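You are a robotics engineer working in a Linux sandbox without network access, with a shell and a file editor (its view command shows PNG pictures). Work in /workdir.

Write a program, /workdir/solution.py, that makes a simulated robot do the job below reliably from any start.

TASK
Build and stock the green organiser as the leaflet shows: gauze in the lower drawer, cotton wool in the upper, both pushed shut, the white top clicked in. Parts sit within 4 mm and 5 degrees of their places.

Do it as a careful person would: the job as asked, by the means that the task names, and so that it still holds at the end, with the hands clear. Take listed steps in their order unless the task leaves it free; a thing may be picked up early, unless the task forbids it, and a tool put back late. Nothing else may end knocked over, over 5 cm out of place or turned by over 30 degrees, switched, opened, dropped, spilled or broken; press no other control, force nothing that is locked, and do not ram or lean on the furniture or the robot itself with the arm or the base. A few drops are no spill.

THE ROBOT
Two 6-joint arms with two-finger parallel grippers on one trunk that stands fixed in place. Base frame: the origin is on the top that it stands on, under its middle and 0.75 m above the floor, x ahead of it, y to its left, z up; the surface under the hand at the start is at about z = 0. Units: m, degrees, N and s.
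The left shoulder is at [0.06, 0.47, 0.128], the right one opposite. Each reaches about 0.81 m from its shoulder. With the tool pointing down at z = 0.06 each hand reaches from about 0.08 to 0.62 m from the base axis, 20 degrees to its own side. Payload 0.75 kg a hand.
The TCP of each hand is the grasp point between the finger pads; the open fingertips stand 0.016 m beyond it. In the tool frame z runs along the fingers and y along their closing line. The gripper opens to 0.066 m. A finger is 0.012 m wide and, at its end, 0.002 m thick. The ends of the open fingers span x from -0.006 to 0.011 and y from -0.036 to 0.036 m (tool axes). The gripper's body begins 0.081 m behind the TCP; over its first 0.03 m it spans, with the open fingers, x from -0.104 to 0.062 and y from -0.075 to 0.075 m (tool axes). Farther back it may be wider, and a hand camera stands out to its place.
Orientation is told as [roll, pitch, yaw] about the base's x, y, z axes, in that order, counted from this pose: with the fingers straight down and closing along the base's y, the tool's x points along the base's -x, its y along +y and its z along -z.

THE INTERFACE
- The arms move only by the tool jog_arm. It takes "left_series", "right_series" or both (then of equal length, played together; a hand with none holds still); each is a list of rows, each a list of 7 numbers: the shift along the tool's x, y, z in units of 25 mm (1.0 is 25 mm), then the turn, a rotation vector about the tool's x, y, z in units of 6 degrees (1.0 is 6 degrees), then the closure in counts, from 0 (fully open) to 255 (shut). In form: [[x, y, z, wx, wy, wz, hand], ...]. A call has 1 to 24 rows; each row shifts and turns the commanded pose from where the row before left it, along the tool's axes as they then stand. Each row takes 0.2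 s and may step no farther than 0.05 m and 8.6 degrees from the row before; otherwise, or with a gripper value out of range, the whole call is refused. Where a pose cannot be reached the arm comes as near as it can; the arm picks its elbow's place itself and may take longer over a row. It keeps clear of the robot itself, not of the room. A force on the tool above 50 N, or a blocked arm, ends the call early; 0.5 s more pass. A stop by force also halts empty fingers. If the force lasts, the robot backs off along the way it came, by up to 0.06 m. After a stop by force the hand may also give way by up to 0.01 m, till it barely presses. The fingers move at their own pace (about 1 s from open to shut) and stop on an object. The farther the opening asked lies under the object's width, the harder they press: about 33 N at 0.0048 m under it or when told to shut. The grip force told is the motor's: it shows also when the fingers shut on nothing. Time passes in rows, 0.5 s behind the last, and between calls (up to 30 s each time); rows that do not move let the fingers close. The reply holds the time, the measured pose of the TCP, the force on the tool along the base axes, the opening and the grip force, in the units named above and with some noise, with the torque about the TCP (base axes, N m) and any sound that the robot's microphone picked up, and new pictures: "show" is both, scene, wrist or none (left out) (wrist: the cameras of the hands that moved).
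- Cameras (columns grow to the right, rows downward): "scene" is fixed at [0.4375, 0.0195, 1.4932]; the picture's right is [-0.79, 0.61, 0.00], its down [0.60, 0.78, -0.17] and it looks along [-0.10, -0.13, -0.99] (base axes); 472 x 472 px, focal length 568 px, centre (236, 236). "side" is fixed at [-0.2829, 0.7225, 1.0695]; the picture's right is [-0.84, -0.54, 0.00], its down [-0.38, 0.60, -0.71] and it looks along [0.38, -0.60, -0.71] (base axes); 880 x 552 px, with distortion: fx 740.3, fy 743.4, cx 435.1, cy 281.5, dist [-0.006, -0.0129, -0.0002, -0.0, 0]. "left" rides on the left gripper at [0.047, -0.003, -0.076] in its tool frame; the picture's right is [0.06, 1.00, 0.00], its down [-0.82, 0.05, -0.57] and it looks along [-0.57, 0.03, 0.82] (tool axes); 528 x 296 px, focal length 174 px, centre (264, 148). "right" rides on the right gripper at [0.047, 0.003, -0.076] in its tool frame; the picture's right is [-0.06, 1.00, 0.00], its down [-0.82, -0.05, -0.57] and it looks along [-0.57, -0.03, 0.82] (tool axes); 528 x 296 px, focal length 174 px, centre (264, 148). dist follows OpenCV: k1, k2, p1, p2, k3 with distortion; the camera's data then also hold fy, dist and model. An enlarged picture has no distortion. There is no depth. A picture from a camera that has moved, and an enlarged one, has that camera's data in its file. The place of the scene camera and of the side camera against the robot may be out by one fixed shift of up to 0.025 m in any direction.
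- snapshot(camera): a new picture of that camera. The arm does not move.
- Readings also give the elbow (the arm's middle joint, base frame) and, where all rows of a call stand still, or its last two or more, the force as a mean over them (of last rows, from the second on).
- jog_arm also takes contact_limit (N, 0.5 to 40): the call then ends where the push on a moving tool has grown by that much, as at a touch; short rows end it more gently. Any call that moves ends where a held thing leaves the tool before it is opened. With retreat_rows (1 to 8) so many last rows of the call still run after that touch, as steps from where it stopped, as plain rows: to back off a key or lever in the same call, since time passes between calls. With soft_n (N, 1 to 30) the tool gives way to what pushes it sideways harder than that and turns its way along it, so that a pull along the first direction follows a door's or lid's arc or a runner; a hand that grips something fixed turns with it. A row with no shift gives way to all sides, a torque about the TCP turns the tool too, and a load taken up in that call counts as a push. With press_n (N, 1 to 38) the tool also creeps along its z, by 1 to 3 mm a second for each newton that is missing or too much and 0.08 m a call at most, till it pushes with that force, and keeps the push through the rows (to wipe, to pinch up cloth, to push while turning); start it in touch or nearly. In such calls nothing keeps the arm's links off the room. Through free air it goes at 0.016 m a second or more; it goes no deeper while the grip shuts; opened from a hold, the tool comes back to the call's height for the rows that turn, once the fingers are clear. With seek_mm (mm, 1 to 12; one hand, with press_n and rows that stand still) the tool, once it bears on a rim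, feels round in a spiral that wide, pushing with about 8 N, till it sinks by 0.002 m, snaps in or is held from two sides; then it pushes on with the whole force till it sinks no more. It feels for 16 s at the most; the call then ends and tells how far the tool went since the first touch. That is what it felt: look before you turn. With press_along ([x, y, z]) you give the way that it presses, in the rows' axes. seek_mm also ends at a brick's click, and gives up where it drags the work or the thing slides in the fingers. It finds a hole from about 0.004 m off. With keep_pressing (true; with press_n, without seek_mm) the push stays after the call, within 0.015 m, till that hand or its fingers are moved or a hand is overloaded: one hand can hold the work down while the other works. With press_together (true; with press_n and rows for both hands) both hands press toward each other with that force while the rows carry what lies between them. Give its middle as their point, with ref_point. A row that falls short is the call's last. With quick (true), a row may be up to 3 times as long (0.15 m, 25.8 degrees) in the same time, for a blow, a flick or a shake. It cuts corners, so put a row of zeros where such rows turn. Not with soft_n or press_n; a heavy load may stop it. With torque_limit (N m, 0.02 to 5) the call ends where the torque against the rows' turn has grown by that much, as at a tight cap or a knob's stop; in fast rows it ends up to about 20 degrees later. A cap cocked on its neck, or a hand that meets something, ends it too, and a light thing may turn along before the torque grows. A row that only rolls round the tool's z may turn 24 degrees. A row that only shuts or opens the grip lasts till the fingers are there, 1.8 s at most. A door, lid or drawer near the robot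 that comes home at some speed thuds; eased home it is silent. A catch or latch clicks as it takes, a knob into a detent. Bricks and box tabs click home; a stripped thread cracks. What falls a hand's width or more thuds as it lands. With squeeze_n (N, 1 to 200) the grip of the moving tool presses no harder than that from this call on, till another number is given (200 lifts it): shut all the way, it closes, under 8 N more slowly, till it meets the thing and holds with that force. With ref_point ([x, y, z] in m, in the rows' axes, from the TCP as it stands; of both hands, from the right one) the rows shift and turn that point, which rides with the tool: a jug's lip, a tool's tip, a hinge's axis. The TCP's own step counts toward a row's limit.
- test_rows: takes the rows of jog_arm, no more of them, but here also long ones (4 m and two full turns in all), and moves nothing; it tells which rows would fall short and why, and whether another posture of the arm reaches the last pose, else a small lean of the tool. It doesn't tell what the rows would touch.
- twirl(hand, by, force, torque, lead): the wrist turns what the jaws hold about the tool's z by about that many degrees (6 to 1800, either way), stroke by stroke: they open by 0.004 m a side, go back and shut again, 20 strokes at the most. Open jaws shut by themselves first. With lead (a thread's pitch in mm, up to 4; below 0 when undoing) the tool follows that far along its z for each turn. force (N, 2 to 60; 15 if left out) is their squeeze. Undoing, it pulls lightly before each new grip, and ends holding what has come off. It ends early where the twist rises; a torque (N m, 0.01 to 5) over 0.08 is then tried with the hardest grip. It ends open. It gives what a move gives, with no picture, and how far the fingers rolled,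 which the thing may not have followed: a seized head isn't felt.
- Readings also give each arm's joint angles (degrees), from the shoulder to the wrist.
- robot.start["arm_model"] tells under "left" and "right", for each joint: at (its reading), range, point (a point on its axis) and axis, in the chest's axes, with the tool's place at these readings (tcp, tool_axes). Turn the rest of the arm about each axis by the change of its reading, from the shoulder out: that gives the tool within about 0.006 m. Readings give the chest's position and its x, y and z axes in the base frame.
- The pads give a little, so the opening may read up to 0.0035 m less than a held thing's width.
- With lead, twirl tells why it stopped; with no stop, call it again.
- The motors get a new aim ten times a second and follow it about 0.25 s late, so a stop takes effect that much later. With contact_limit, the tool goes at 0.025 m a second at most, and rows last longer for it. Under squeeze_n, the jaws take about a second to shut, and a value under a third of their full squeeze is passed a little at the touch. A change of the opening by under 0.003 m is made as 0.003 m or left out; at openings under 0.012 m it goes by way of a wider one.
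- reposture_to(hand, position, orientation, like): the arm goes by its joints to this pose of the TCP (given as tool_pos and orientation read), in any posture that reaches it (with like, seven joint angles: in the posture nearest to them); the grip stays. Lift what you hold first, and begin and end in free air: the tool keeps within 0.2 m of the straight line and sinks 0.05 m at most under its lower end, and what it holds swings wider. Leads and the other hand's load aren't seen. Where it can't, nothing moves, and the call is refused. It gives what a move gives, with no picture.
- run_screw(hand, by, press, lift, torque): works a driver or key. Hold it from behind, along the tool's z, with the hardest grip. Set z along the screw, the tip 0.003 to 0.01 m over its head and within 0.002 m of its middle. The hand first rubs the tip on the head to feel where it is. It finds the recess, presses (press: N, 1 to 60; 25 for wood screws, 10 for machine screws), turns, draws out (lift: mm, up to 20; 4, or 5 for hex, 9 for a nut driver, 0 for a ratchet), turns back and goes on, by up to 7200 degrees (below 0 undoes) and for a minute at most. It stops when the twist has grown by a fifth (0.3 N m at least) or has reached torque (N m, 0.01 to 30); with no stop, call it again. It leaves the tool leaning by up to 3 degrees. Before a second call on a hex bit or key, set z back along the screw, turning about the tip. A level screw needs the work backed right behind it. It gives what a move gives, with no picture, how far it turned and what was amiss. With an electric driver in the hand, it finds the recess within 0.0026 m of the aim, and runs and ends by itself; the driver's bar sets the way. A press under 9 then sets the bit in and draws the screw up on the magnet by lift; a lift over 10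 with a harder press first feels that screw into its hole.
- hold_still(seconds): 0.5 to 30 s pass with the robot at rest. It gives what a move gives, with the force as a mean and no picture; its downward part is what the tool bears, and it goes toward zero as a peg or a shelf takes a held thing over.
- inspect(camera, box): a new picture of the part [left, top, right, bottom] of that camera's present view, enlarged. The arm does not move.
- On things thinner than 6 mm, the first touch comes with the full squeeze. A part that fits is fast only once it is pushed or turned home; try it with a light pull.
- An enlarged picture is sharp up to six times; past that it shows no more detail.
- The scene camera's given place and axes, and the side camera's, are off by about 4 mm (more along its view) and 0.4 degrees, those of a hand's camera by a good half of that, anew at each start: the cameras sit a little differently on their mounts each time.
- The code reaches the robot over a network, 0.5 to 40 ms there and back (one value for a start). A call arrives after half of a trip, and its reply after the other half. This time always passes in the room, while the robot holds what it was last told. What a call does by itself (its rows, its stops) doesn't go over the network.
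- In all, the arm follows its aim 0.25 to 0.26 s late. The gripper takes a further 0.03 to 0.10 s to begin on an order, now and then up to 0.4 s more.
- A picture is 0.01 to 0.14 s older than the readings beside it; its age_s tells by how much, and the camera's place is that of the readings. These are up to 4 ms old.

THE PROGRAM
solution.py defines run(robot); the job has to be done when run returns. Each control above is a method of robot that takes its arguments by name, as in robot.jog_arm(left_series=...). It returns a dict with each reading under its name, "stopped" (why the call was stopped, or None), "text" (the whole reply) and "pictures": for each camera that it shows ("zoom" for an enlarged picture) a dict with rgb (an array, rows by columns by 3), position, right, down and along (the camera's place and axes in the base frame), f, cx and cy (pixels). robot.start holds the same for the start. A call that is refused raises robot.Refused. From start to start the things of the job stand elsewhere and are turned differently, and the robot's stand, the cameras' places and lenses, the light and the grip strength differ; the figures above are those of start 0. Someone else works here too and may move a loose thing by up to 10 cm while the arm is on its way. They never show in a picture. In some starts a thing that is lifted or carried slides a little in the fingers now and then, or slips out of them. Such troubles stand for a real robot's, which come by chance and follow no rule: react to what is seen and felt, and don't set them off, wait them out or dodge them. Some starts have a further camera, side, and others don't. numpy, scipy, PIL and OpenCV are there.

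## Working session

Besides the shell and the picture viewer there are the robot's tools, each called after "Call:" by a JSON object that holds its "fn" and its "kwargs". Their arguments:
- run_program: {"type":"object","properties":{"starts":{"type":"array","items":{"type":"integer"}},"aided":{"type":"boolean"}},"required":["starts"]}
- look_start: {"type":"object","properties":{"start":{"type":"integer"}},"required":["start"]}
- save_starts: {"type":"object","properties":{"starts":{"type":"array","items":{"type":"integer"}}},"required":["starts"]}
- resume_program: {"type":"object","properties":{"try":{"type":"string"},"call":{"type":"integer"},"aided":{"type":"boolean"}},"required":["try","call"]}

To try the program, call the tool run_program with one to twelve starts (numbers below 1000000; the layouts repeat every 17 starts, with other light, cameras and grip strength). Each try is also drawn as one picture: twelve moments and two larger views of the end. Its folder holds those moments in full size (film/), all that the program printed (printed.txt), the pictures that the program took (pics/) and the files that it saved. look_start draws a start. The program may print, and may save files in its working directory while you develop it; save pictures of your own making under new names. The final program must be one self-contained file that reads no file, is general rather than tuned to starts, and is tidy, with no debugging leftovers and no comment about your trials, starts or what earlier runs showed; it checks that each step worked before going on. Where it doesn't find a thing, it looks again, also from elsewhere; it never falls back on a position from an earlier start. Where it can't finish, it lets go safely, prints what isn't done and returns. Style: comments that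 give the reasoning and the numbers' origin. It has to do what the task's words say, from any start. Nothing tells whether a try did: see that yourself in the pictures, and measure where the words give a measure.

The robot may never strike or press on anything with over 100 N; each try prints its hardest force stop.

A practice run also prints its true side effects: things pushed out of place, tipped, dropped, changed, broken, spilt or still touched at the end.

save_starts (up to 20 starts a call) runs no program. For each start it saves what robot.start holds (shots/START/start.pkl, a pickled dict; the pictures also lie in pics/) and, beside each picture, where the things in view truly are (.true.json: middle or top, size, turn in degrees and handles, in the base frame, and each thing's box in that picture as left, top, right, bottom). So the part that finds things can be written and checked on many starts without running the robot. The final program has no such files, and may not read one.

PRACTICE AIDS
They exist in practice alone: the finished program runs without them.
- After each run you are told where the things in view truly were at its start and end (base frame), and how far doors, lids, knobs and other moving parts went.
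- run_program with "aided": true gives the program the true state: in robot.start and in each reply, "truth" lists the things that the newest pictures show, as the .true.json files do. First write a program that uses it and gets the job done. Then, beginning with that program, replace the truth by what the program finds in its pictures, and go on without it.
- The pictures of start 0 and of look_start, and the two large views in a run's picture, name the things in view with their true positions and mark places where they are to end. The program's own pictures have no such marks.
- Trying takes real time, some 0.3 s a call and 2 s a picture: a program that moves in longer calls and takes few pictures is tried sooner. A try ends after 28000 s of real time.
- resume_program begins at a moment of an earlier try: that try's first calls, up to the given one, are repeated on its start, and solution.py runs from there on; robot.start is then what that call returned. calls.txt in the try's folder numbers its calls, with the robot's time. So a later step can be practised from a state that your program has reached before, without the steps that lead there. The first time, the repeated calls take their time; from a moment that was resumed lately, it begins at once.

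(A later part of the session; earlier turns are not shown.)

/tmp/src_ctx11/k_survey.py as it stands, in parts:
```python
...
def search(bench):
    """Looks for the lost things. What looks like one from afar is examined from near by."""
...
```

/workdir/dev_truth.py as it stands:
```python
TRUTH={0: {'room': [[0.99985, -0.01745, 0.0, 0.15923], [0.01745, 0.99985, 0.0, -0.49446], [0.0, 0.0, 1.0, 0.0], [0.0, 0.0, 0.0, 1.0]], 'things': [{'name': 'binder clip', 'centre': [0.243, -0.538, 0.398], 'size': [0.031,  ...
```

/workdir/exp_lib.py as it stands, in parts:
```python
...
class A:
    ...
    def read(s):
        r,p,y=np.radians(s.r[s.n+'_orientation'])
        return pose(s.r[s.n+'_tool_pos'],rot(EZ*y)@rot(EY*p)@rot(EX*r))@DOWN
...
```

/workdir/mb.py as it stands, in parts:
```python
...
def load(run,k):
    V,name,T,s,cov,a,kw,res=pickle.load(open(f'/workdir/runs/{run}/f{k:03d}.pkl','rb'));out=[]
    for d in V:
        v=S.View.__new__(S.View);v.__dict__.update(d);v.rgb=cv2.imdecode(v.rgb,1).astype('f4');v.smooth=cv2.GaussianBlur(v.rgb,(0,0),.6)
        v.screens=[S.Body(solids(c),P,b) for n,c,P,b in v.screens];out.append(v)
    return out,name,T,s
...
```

```bash
cd /workdir && for r in $(ls runs | grep '^026\|^027\|^030'); do echo -n "${r#*start} "; grep -h VERDICT runs/$r/printed.txt | grep -o 'gau([^)]*) fol([^)]*) spi([^)]*)' | tr '\n' ' '; grep -h 'plan StockJob cotton' runs/$r/printed.txt | tail -1 | sed 's/.*cotton wool//; s/at \[[^]]*\]//' | tr -s ' ' | cut -c1-110; done; cat start0/pics/000_scene.json | head -c 600; ls shots/0 shots/0/pics | head -20
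```

```text
108  left cost [2.48] z [ 0. 0. -1.] x [-0. 1. 0.] end [-74.35 -1.3 63. ] 1.4s
114  left cost [4.02] z [ 0. 0.34 -0.94] x [-0. -0.94 -0.34] end [-74.35 -1.3 69. ] 1.9s
116  left cost [5.29] z [ 0. 0.5 -0.87] x [-0. -0.87 -0.5 ] end [-74.35 -1.3 72. ] 1.6s
121  left cost [5.08] z [-0. -0.5 -0.87] x [-0. 0.87 -0.5 ] end [-74.35 -1.3 72. ] 1.7s
136  left cost [3.33] z [-0. -0.17 -0.98] x [-0. -0.98 0.17] end [-74.35 -1.3 66. ] 3.7s
137  left cost [3.33] z [ 0. 0.34 -0.94] x [-0. 0.94 0.34] end [-74.35 -1.3 69. ] 6.9s
141  left cost [3.04] z [ 0. 0.17 -0.98] x [-0. 0.98 0.17] end [-74.35 -1.3 66. ] 5.8s
143  left cost [2.98] z [ 0. 0.34 -0.94] x [-0. 0.94 0.34] end [-74.35 -1.3 66. ] 5.2s
144  left cost [3.25] z [-0. -0.34 -0.94] x [-0. -0.94 0.34] end [-74.35 -1.3 69. ] 3.4s
145  left cost [4.06] z [ 0. 0.5 -0.87] x [-0. -0.87 -0.5 ] end [-74.35 -1.3 72. ] 3.3s
155  left cost [3.8] z [ 0. 0.34 -0.94] x [-0. 0.94 0.34] end [-74.35 -1.3 69. ] 2.0s
156  left cost [3.32] z [-0. -0.17 -0.98] x [-0. 0.98 -0.17] end [-74.35 -1.3 63. ] 1.4s
157  left cost [2.86] z [ 0. 0.17 -0.98] x [-0. 0.98 0.17] end [-74.35 -1.3 66. ] 2.2s
159  left cost [3.61] z [-0. -0.5 -0.87] x [-0. 0.87 -0.5 ] end [-74.35 -1.3 69. ] 4.7s
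163  left cost [3.15] z [ 0. 0.34 -0.94] x [-0. -0.94 -0.34] end [-74.35 -1.3 69. ] 5.0s
164  left cost [3.76] z [-0. -0.34 -0.94] x [-0. -0.94 0.34] end [-74.35 -1.3 66. ] 2.2s
166  left cost [3.41] z [ 0. 0.34 -0.94] x [-0. -0.94 -0.34] end [-74.35 -1.3 66. ] 2.0s
167 168  left cost [3.82] z [-0. -0.34 -0.94] x [-0. -0.94 0.34] end [-74.35 -1.3 66. ] 4.4s
169  left cost [3.44] z [ 0. 0.34 -0.94] x [-0. -0.94 -0.34] end [-74.35 -1.3 66. ] 1.2s
170 gau(0,1,1;0) fol(-2,3,2;0) spi(-1,1,1)  left cost [3.34] z [ 0. 0.17 -0.98] x [-0. -0.98 -0.17] end [-74.35 -1.3 66. ] 7.3s
171 gau(0,0,1;0) fol(2,5,1;0) spi(1,0,0)  left cost [3.31] z [ 0. 0.34 -0.94] x [-0. -0.94 -0.34] end [-74.35 -1.3 69. ] 2.4s
173 gau(-1,-1,1;0) fol(-1,3,1;1) spi(2,2,1)  left cost [3.33] z [-0. -0.34 -0.94] x [-0. 0.94 -0.34] end [-74.35 -1.3 66. ] 1.6s
174 gau(4,0,1;-1) fol(0,1,1;-1) spi(1,0,1)  left cost [2.72] z [ 0. 0. -1.] x [-0. -1. 0.] end [-74.35 -1.3 63. ] 7.6s
175 gau(1,0,2;0) fol(1,-1,2;1) spi(0,2,1)  left cost [3.17] z [ 0. 0.17 -0.98] x [-0. 0.98 0.17] end [-74.35 -1.3 66. ] 3.4s
177 gau(-2,1,2;0) fol(0,3,1;-1) spi(0,2,1)  left cost [3.12] z [-0. -0.34 -0.94] x [-0. -0.94 0.34] end [-74.35 -1.3 66. ] 7.8s
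178 gau(0,1,1;1) fol(-1,4,2;1) spi(-1,1,1)  left cost [3.35] z [-0. -0.17 -0.98] x [-0. 0.98 -0.17] end [-74.35 -1.3 66. ] 2.9s
179 gau(1,-1,1;1) fol(1,4,1;1) spi(-1,0,1)  left cost [2.84] z [ 0. 0.17 -0.98] x [-0. -0.98 -0.17] end [-74.35 -1.3 66. ] 5.9s
181 gau(0,-1,1;0) fol(0,3,2;0) spi(0,-2,1)  left cost [3.78] z [-0. -0.34 -0.94] x [-0. -0.94 0.34] end [-74.35 -1.3 66. ] 1.8s
182 gau(1,-3,2;0) fol(-1,2,2;0) spi(2,-2,1)  left cost [3.72] z [-0. -0.34 -0.94] x [-0. 0.94 -0.34] end [-74.35 -1.3 69. ] 5.0s
184 gau(1,0,2;0) fol(-1,-1,2;0) spi(0,0,1)  left cost [5.67] z [-0. -0.5 -0.87] x [-0. -0.87 0.5 ] end [-74.35 -1.3 69. ] 1.9s
185 gau(1,2,2;0) fol(1,5,2;1) spi(2,2,1)  left cost [3.85] z [ 0. 0.34 -0.94] x [-0. -0.94 -0.34] end [-74.35 -1.3 66. ] 14.6s
{"position": [0.4375, 0.0195, 1.4932], "right": [-0.7939, 0.608, 0.0], "down": [0.5997, 0.783, -0.165], "along": [-0.1003, -0.131, -0.9863], "f": 568.5, "cx": 236.0, "cy": 236.0, "age_s": 0.06}shots/0:
pics
start.pkl

shots/0/pics:
000_left.json
000_left.png
000_left.true.json
000_right.json
000_right.png
000_right.true.json
000_scene.json
000_scene.png
000_scene.true.json
000_side.json
000_side.png
000_side.true.json
```

```bash
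cd /workdir; awk 'length>130' src/*.py | wc -l; awk 'length>140' src/*.py | wc -l;  awk 'length>120' src/*.py | wc -l; python3 -m pyflakes --version 2>&1 | head -1
```

```text
32
12
81
python3.13: No module named pyflakes
```

View /workdir/start0/pics/000_side.png

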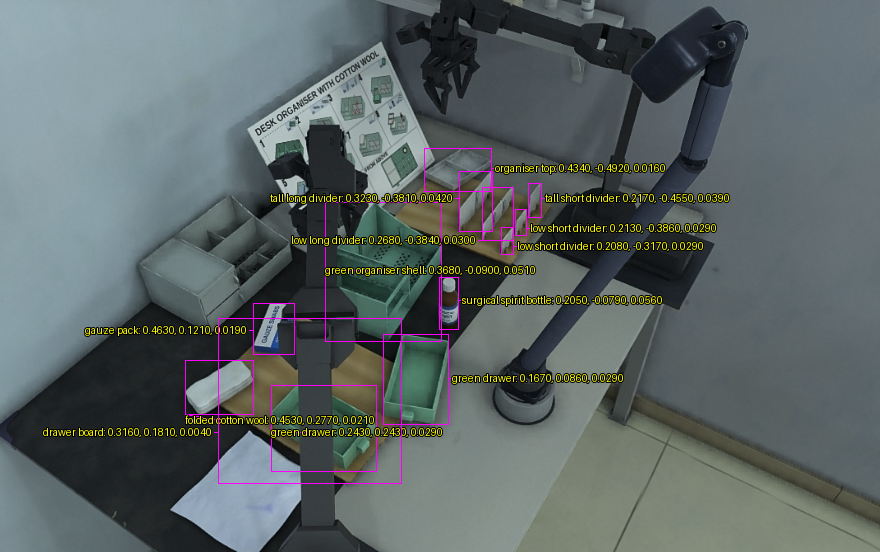

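```bash
cd /workdir && cat sf.py | head -30; for r in 030_start171 030_start185 030_start175 030_start184; do echo $r; grep -h 'cotton' runs/$r/printed.txt | tr -s ' ' | cut -c1-190 | tail -8; done; python3 - <<'E'
exec(open('/workdir/dev_truth.py').read())
for L in range(17):
    t=[x for x in TRUTH[L]['things'] if 'folded' in x['name']][0]; s=[x for x in TRUTH[L]['things'] if 'shell' in x['name']][0]['size'][0]/.24
    print(L,[round(v/s*1e3,1) for v in t['size']],end='; ')
E
```

```text
"""show fits: sf.py run k1 k2 ... (env S scale, RAW=1 adds plain picture, COLS)"""
exec(open('dev.py').read())
SH=dict(shell=SHELL,rack=RACK,drawer=DRAWER,drawer2=DRAWER,gauze=GAUZE,cotton=COTTON,bottle=BOTTLE,top=TOP,**{d.name:d.shape for d in DIVIDERS})
SH.update({'cotton wool':COTTON,'lower drawer':DRAWER,'upper drawer':DRAWER,"dividers' board":RACK,'leaflet':LEAFLET,'workplace':WORKPLACE})
if __name__=='__main__':
    ims=[];S=float(os.environ.get('S',1.5))
    for k in map(int,sys.argv[2:]):
        V,name,T,s,cov,a,kw,res=loadfit(sys.argv[1],k)
        for v in V:
            if os.environ.get('RAW'): ims.append(draw(v,[],S,.55))
            ims.append(draw(v,[(SH[name],res,s)]+[(SH[name],T,s)]*bool(os.environ.get('PRIOR')),S,.55));cv2.putText(ims[-1],str(k),(4,16),0,.6,(0,255,255))
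    tile(ims,int(os.environ.get('COLS',2)),'v/a.png')
030_start171
[ 411s c72] fit 039 cotton wool*: match 0.74 sup 52 ev 27 d [ 2.25 -3.68 8.95 -5.2 -4.3 -0.73] sd [0.45 0.74 1.85 2.15 2.45 0.69] 0.3s
[ 412s c72] examine cotton wool True at [45. 32.8 1.41] err [ 5. -1. 6.] 6.3s
[1421s c484] plan StockJob cotton wool left cost [3.31] at [-0. -5.47 24.88] z [ 0. 0.34 -0.94] x [-0. -0.94 -0.34] end [-74.35 -1.3 69. ] 2.4s
[1434s c489] fit 156 cotton wool*: match 0.63 sup 46 ev 21 d [-1.53 -7.84 0.41 -0.54 0.19 0.61] sd [0.4 0.56 1.02 0.83 0.9 0.51] 0.3s
[1435s c491] fit 157 cotton wool: match 0.67 sup 43 ev 22 d [-0.23 1.1 -1.62 -1.03 0.15 0.27] sd [0.45 0.53 0.81 0.77 0.93 0.6 ] 0.1s
[1492s c513] fit 161 cotton wool: 7-14 match 0.65 sup 46 ev 22 d [ 0.88 0.61 5.62 -0.03 0.36 -0.71] sd [0.59 0.52 0.91 1.07 1.62 0.54] 0.6s
[1493s c513] fit 162 cotton wool*: 7-14 match 0.68 sup 48 ev 26 d [ 0.59 0.21 6.46 -0.73 1.52 -0.93] sd [0.81 0.57 0.95 1.21 2.45 0.56] 1.0s
[1493s c513] do DONE StockJob cotton wool [1.68 0.91 5.72] 79.2s
030_start185
[ 403s c71] fit 042 cotton wool*: match 0.64 sup 43 ev 16 d [ 2.9 -5.74 15.46 -2.11 -2.92 -1.49] sd [0.49 0.91 1.01 0.88 1.21 0.4 ] 0.6s
[ 403s c71] examine cotton wool True at [39.4 9.4 1.54] err [ 8. 4. 13.] 2.8s
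[1742s c662] plan StockJob cotton wool left cost [3.85] at [-0. -5.47 25.76] z [ 0. 0.34 -0.94] x [-0. -0.94 -0.34] end [-74.35 -1.3 66. ] 14.6s
[1749s c665] fit 206 cotton wool*: match 0.72 sup 51 ev 30 d [ 1.67 2.18 -0.13 -0.48 -0.08 -0.03] sd [0.42 0.56 1.01 0.81 0.88 0.48] 0.1s
[1751s c667] fit 207 cotton wool: match 0.75 sup 40 ev 22 d [ 0.18 1.34 -3.57 0.14 0.07 0.16] sd [0.46 0.63 0.75 0.76 0.95 0.57] 0.1s
[1825s c697] fit 211 cotton wool: 7-14 match 0.72 sup 40 ev 20 d [ 1.32 1.69 5.87 -0.63 -0.36 0.34] sd [0.63 0.67 0.81 1.01 1.67 0.53] 0.3s
[1825s c697] do DONE StockJob cotton wool [1.65 2.09 6.59] 102.6s
030_start175
[ 372s c63] fit 042 cotton wool*: match 0.63 sup 45 ev 20 d [ 0.69 -0.85 11.12 -3.52 -0.65 -5.17] sd [1.02 0.54 1.44 2.45 2.8 0.56] 0.3s
[ 372s c63] examine cotton wool True at [47.4 37. 0.87] err [ 2. -5. 7.] 6.4s
[1550s c511] plan StockJob cotton wool left cost [3.17] at [-0. -2.78 25.76] z [ 0. 0.17 -0.98] x [-0. 0.98 0.17] end [-74.35 -1.3 66. ] 3.4s
[1561s c515] fit 188 cotton wool*: match 0.57 sup 44 ev 20 d [ 0.15 1.51 -1.51 -0. 0.01 -0.51] sd [0.44 0.39 1. 0.98 0.99 0.53] 0.1s
[1563s c517] fit 189 cotton wool: match 0.65 sup 38 ev 20 d [-0.79 2.88 0.15 0.39 0.06 1.16] sd [0.42 0.9 0.97 0.94 0.99 0.53] 0.0s
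[1629s c545] fit 193 cotton wool: 0-14 match 0.50 sup 23 ev 27 d [ 0.33 -1.59 3.54 -1.03 -1.67 0.24] sd [0.53 0.2 0.48 0.6 1.32 0.3 ] 1.3s
[1630s c545] fit 194 cotton wool*: 0-14 match 0.49 sup 26 ev 30 d [ 0.99 -1.55 4.06 -0.91 -4.04 0.29] sd [0.59 0.19 0.5 0.62 1.6 0.31] 1.7s
[1630s c545] do DONE StockJob cotton wool [0.74 1.54 5.13] 89.9s
030_start184
[ 380s c71] fit 042 cotton wool*: match 0.61 sup 53 ev 25 d [-4.91 8.38 6.19 1.11 1.72 2.39] sd [0.87 0.86 1.2 0.94 2. 0.7 ] 0.6s
[ 380s c71] examine cotton wool True at [52.8 22.4 1.6] err [-2. 1. 0.] 3.0s
[1731s c540] plan StockJob cotton wool left cost [5.67] at [ 0. 29.02 24.01] z [-0. -0.5 -0.87] x [-0. -0.87 0.5 ] end [-74.35 -1.3 69. ] 1.9s
[1739s c545] fit 196 cotton wool*: match 0.63 sup 41 ev 20 d [ 1.81 1.24 2.74 -0.01 -0.06 0.34] sd [0.42 0.57 1.18 0.95 0.98 0.48] 0.1s
[1742s c547] fit 197 cotton wool: match 0.74 sup 43 ev 26 d [ 0.02 -1.5 0.01 -0.12 -0.02 -0.03] sd [0.43 0.61 1.11 0.94 1. 0.51] 0.0s
[1807s c569] fit 201 cotton wool: 0-14 match 0.44 sup 35 ev 23 d [-0.96 -1.42 3.49 0.49 2.84 -0.16] sd [0.33 0.27 0.39 0.38 0.92 0.24] 0.3s
[1807s c569] fit 202 cotton wool*: 0-14 match 0.45 sup 35 ev 25 d [-1.14 -1.56 3.46 0.57 3.86 -0.19] sd [0.34 0.27 0.4 0.39 1.01 0.24] 0.4s
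[1807s c569] do DONE StockJob cotton wool [0.93 1.92 4.98] 83.1s
0 [48.0, 105.8, 24.5]; 1 [48.2, 106.2, 24.6]; 2 [48.0, 106.8, 24.5]; 3 [48.5, 105.9, 23.8]; 4 [47.8, 106.3, 24.4]; 5 [48.2, 107.0, 24.1]; 6 [47.8, 106.5, 24.4]; 7 [47.8, 106.1, 23.9]; 8 [48.2, 106.2, 23.6]; 9 [48.4, 106.2, 23.7]; 10 [48.2, 106.2, 23.6]; 11 [47.8, 106.3, 23.9]; 12 [48.2, 106.2, 24.6]; 13 [47.8, 106.9, 24.4]; 14 [48.4, 106.2, 23.7]; 15 [48.2, 106.2, 24.1]; 16 [48.2, 106.9, 24.5]; 
```

```bash
cd /workdir && S=1.2 python3 sf.py 030_start171 156 157 162 2>&1 | tail -3
```

```text
(no output)
```

View /workdir/v/a.png

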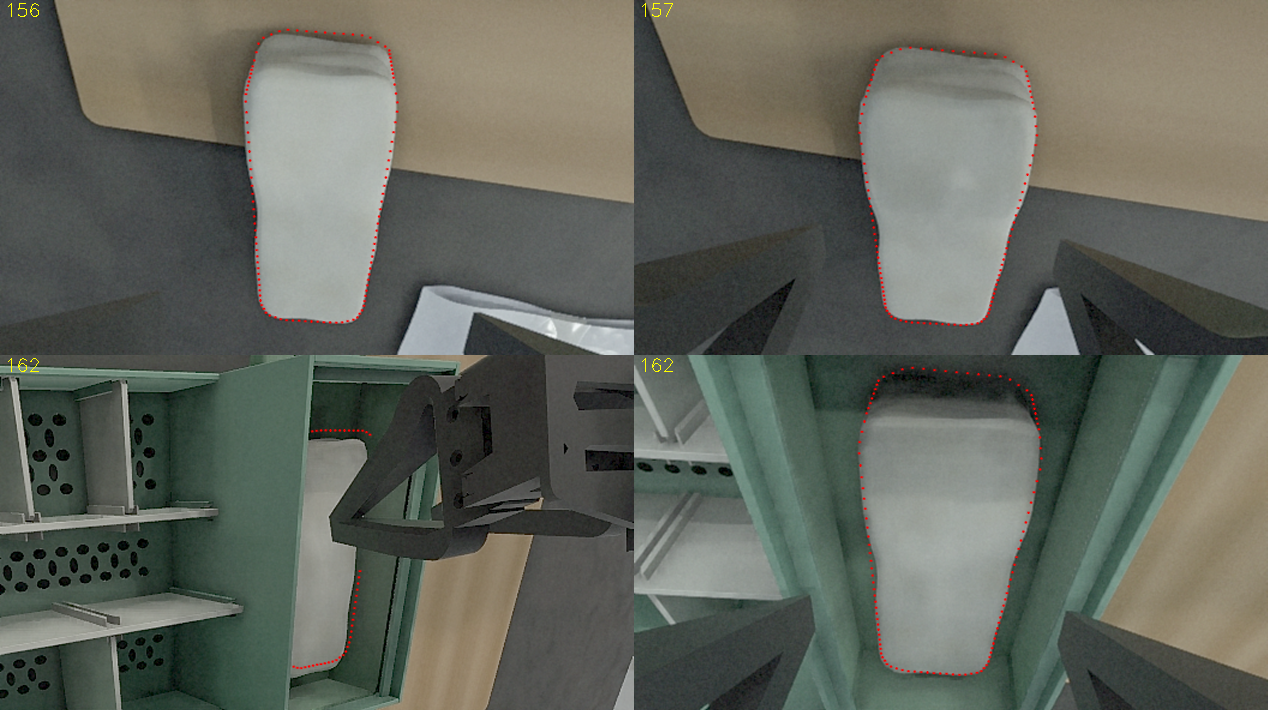

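```bash
cd /workdir && cat > an63.py <<'E'
import re,glob,pickle,numpy as np
from scipy.spatial.transform import Rotation as R
for d in sorted(glob.glob('runs/030_*')):
    t=open(d+'/printed.txt').read()
    c=int(re.search(r'c(\d+)\] do DONE StockJob cotton',t)[1]); v=re.search(r'gau\([^)]*\) fol\([^)]*\)',t)[0]
    rep=[x for x in open(d+'/replies.txt').read().split('--- ')[1:] if int(x.split()[0])<=c][-1]
    o=eval(re.search(r'left_orientation: (\[.*?\])',rep)[1]); x=R.from_euler('xyz',o,degrees=True).as_matrix()@[-1,0,0]
    s=pickle.load(open(sorted(glob.glob(d+'/s[0-9]*.pkl'))[-1],'rb')); W=[T for n,k,T,*_ in s['things'] if k=='shell'][0]
    print(d[-3:],(x@W[:3,:3]).round(2),v)
E
python3 an63.py
```

```text
170 [ 0.03 -0.99 -0.16] gau(0,1,1;0) fol(-2,3,2;0)
171 [ 0.02 -0.94 -0.35] gau(0,0,1;0) fol(2,5,1;0)
173 [ 0.12 -0.96 -0.27] gau(-1,-1,1;0) fol(-1,3,1;1)
174 [ 0.   -1.   -0.01] gau(4,0,1;-1) fol(0,1,1;-1)
175 [0.05 0.98 0.21] gau(1,0,2;0) fol(1,-1,2;1)
177 [0.05 0.94 0.34] gau(-2,1,2;0) fol(0,3,1;-1)
178 [ 0.   -0.99 -0.11] gau(0,1,1;1) fol(-1,4,2;1)
179 [ 0.07 -0.98 -0.18] gau(1,-1,1;1) fol(1,4,1;1)
181 [-0.02  0.96  0.29] gau(0,-1,1;0) fol(0,3,2;0)
182 [ 0.05 -0.95 -0.3 ] gau(1,-3,2;0) fol(-1,2,2;0)
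184 [-0.07  0.89  0.46] gau(1,0,2;0) fol(-1,-1,2;0)
185 [-0.01 -0.92 -0.39] gau(1,2,2;0) fol(1,5,2;1)
```

```bash
cd /workdir && awk 'length>130 {print FILENAME":"FNR": "$0}' src/*.py; cat src/[a-z]_*.py > /tmp/all.py; python3 - <<'E'
import ast,collections,re
src=open('/tmp/all.py').read(); t=ast.parse(src)
defs=set();used=collections.Counter()
for n in ast.walk(t):
    if isinstance(n,(ast.FunctionDef,ast.ClassDef)): defs.add(n.name)
    elif isinstance(n,ast.Name):
        if isinstance(n.ctx,ast.Store): defs.add(n.id)
        else: used[n.id]+=1
    elif isinstance(n,ast.Attribute):
        if isinstance(n.ctx,ast.Store): defs.add(n.attr)
        else: used[n.attr]+=1
    elif isinstance(n,ast.arg): defs.add(n.arg)
    elif isinstance(n,ast.alias): defs.add(n.asname or n.name)
print('unused',[d for d in defs if not used[d]])
for f in ast.walk(t):
    if isinstance(f,ast.FunctionDef):
        loads={n.id for n in ast.walk(f) if isinstance(n,ast.Name) and isinstance(n.ctx,ast.Load)}
        st={n.id for n in ast.walk(f) if isinstance(n,ast.Name) and isinstance(n.ctx,ast.Store)}|{a.arg for a in f.args.args}
        if st-loads-{'_','self'}: print(f.name,st-loads-{'_','self'})
E
cat ed.py
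```

```text
src/c_models.py:150: RESTS.update({d.shape: [np.eye(4), shift(z=(PLATE + 3.6 * bool(d.grooves)) * MM) @ turn(EX, math.pi / 2) @ pose(-d.shape.middle)] for d in DIVIDERS})
src/d_vision.py:216:         drift = np.ravel([[*numbers(small(d) @ small(step)), d[6] + step[6]] for d, step in zip(drift.reshape(-1, 7), steps[best].reshape(-1, 7))])
src/d_vision.py:297:             joint.append(fit_edges(both, thing, covariance, covariance[:, half] @ np.linalg.solve(covariance[half, half], drift), seeds=12))
src/d_vision.py:298:     return max([*zip(singles, halves), *zip(joint, itertools.repeat(slice(14)))], key=lambda item: (item[0].is_sound, item[0].evidence))
src/e_body.py:67:                       np.vstack([ring(r, side * y, 12) for r, y in ((39, 43), (29, 65), (9, 76)) for side in (-1, 1)])[:, [0, 2, 1]] + (28, 0, 300))
src/f_world.py:59:              solids_mm(*[box((x, 576), (y, 690), (0, z)) for x, y, z in ((407, 415, 52), (407, 572, 118), (460, 415, 118))]),   # the sample
src/i_watch.py:39:         other, best = sorted((locate(view, drawer.placed(drawer.pose @ T), doubt(1, 0.5)) for T in HALF_TURNS), key=lambda fit: fit.evidence)
src/i_watch.py:67:     fit = max((locate(view, guess, covariance, 50, guess.yawed(6, 6), (0.96, 1, 1.04)) for guess in guesses), key=lambda fit: fit.evidence)
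src/i_watch.py:106:         usual, jump = (carry @ doubt(*spread)[:6, :6] @ carry.T for spread in (((3, 1, 3), (2, 3, 1.5)), ((10, 0, 10), (2, 15, 0))))
src/i_watch.py:112:             adjoint(inverse(body.pose) @ self.bench.shell.pose) * (body not in self.bench.loose), np.eye(6) * (body is self.thing),
src/k_survey.py:39:         colours = [agreement(some(spots, 60), 8 + list(self.colours).index(name)) for name, spots in wide.skin(shape, T, thing.scale)] or [0]
src/k_survey.py:60:             count = math.ceil(np.ptp(apply(rest, shape.corners)[:, :2], axis=0).max() / (9 * MM))   # misses no corner by over 7 mm
src/k_survey.py:61:             found += [self.slide(thing, level(*anchor, k * math.pi / count) @ scaled(rest, thing.scale), places[patches == patch] - anchor)
src/k_survey.py:111:         seen = shell.placed(locate(bench.look(None, shell.corners, 40 * MM), shell, doubt(15, 0.6), 60, depths=(0.98, 1, 1.02)).pose)
src/m_jobs.py:92:                  @ turn(EY, tilt * DEG) @ DOWN @ flip @ shift(z=depth - TIP)) for tilt in tilts for lean in leans for flip in HALF_TURNS]
src/m_jobs.py:120:         return 10 * tool[2, 1] ** 2 + 4 * (0.8 + tool[1, 2]) * self.cramped + sum(4 * (grasp[:3, 2] @ other[:3, 2] > 0.9) for other in self.failed)
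src/m_jobs.py:125:                 if not any(meet(body, self.thing.placed(self.shell.pose @ T)) for body in near for T in way) for symmetry in self.turns]
src/m_jobs.py:147:         postures = self.arm.chain.joints(np.array(self.taking(self.arm, self.grasp) + self.putting(self.arm, self.settled(self.grasp), self.way)))
src/m_jobs.py:163:         errands = [SetAside(HANDLING[other.shape](bench, other), needed) for other in others if any(meet(other, body) for body in needed)]
src/m_jobs.py:251:             _, grasp, self.way = cheapest(self.options(arm, [(0, actual), (AWKWARD, planned)][:1 + close], self.open_ways(obstacles), obstacles))
src/n_parts.py:22:                 for grasp in self.pinches((x, 0, self.divider.height), depth, 0, cost + abs(x) / 80, range(-48, 49, 6), (-8, -4, 0, 4, 8))]
src/n_parts.py:57:                 for grasp in self.pinches((side * (DRAWER_X - 0.95), y, DRAWER_Z), 24 * MM, 90, abs(y) / 100, leans=(-12, -6, 0, 6, 12))]
src/n_parts.py:115:         return [((z - 60) / 8, [self.shell.at(BAY_X, -1.3, height) for height in (RIM + 18, RIM + 4, RIM - 10, z)]) for z in range(60, 84, 3)]
src/n_parts.py:146:                 for cost, grasp in self.pinches((0, 0, z), 7 * MM, up + aside, abs(z - 45) / 10, range(30, 151, 6), range(-24, 25, 12))]
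src/n_parts.py:183:         return [grasp for x, y, yaw in spots for depth, tilts in ((10, range(-42, 43, 7)), (4, (-60, -56, -52, -47, 47, 52, 56, 60)))
src/n_parts.py:184:                 for grasp in self.pinches((x, y, TOP_Z), depth * MM * self.thing.scale, yaw, math.hypot(x, y) / 50, tilts, range(-18, 19, 6))]
src/n_parts.py:201:         """It sinks too little to be seen when it clicks. If no click is heard, two rounds of pressing are all that can be done."""
src/n_parts.py:245:         spots = sorted(itertools.product(np.arange(0.06, 0.3, 0.02), np.arange(-0.3, 0.1, 0.02)), key=lambda xy: math.dist(xy, (0.18, -0.05)))
src/n_parts.py:272:         spots = [(-6, -INSIDE_Y - 1.3, FRONT, 0), (TRAY_X, -INSIDE_Y - 1.3, FRONT, 0), (TRAY_LEFT - 1.25, -2, RIM, 90), (8, INSIDE_Y + 1.3, RIM, 0)]
src/n_parts.py:273:         return [grasp for x, y, z, yaw in spots for grasp in self.pinches((x, y, z), (7 if yaw else 18) * MM, yaw, (abs(x) + z) / 40)]
src/n_parts.py:300:             goals = [goal for goal in goals if gap(goal, self.shell.pose)[0] > 12 * MM and self.is_clear(goal) and self.helps(goal)]
src/n_parts.py:307:         return [(20 * np.mean([gap(goal, other)[0] for other in self.goals]), [inverse(self.start) @ goal]) for goal in self.goals]
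unused ['__post_init__', 'yaw_of', 'w', 'wrap', 'run', '_']
wire {'b', 'a'}
paint {'y', 'x'}
measure {'shell_only'}
open_ways {'obstacles'}
def sub(f,a,b,n=1):
    s=open(f).read();assert a in s,(f,a);open(f,'w').write(s.replace(a,b,n))
def cut(f,a,b,new):
    s=open(f).read();i=s.index(a);k=s.index(b,i) if b else len(s);open(f,'w').write(s[:i]+new+s[k:])
import glob
A,B,C,D,E,F,G,H,I=(glob.glob(f'/workdir/src/{c}_*.py')[0] for c in 'abcdefghi');M='/workdir/src/m_jobs.py';T='/workdir/dev_tail.py'
K='/workdir/src/k_survey.py';N='/workdir/src/n_parts.py';Z='/workdir/src/z_main.py'
```

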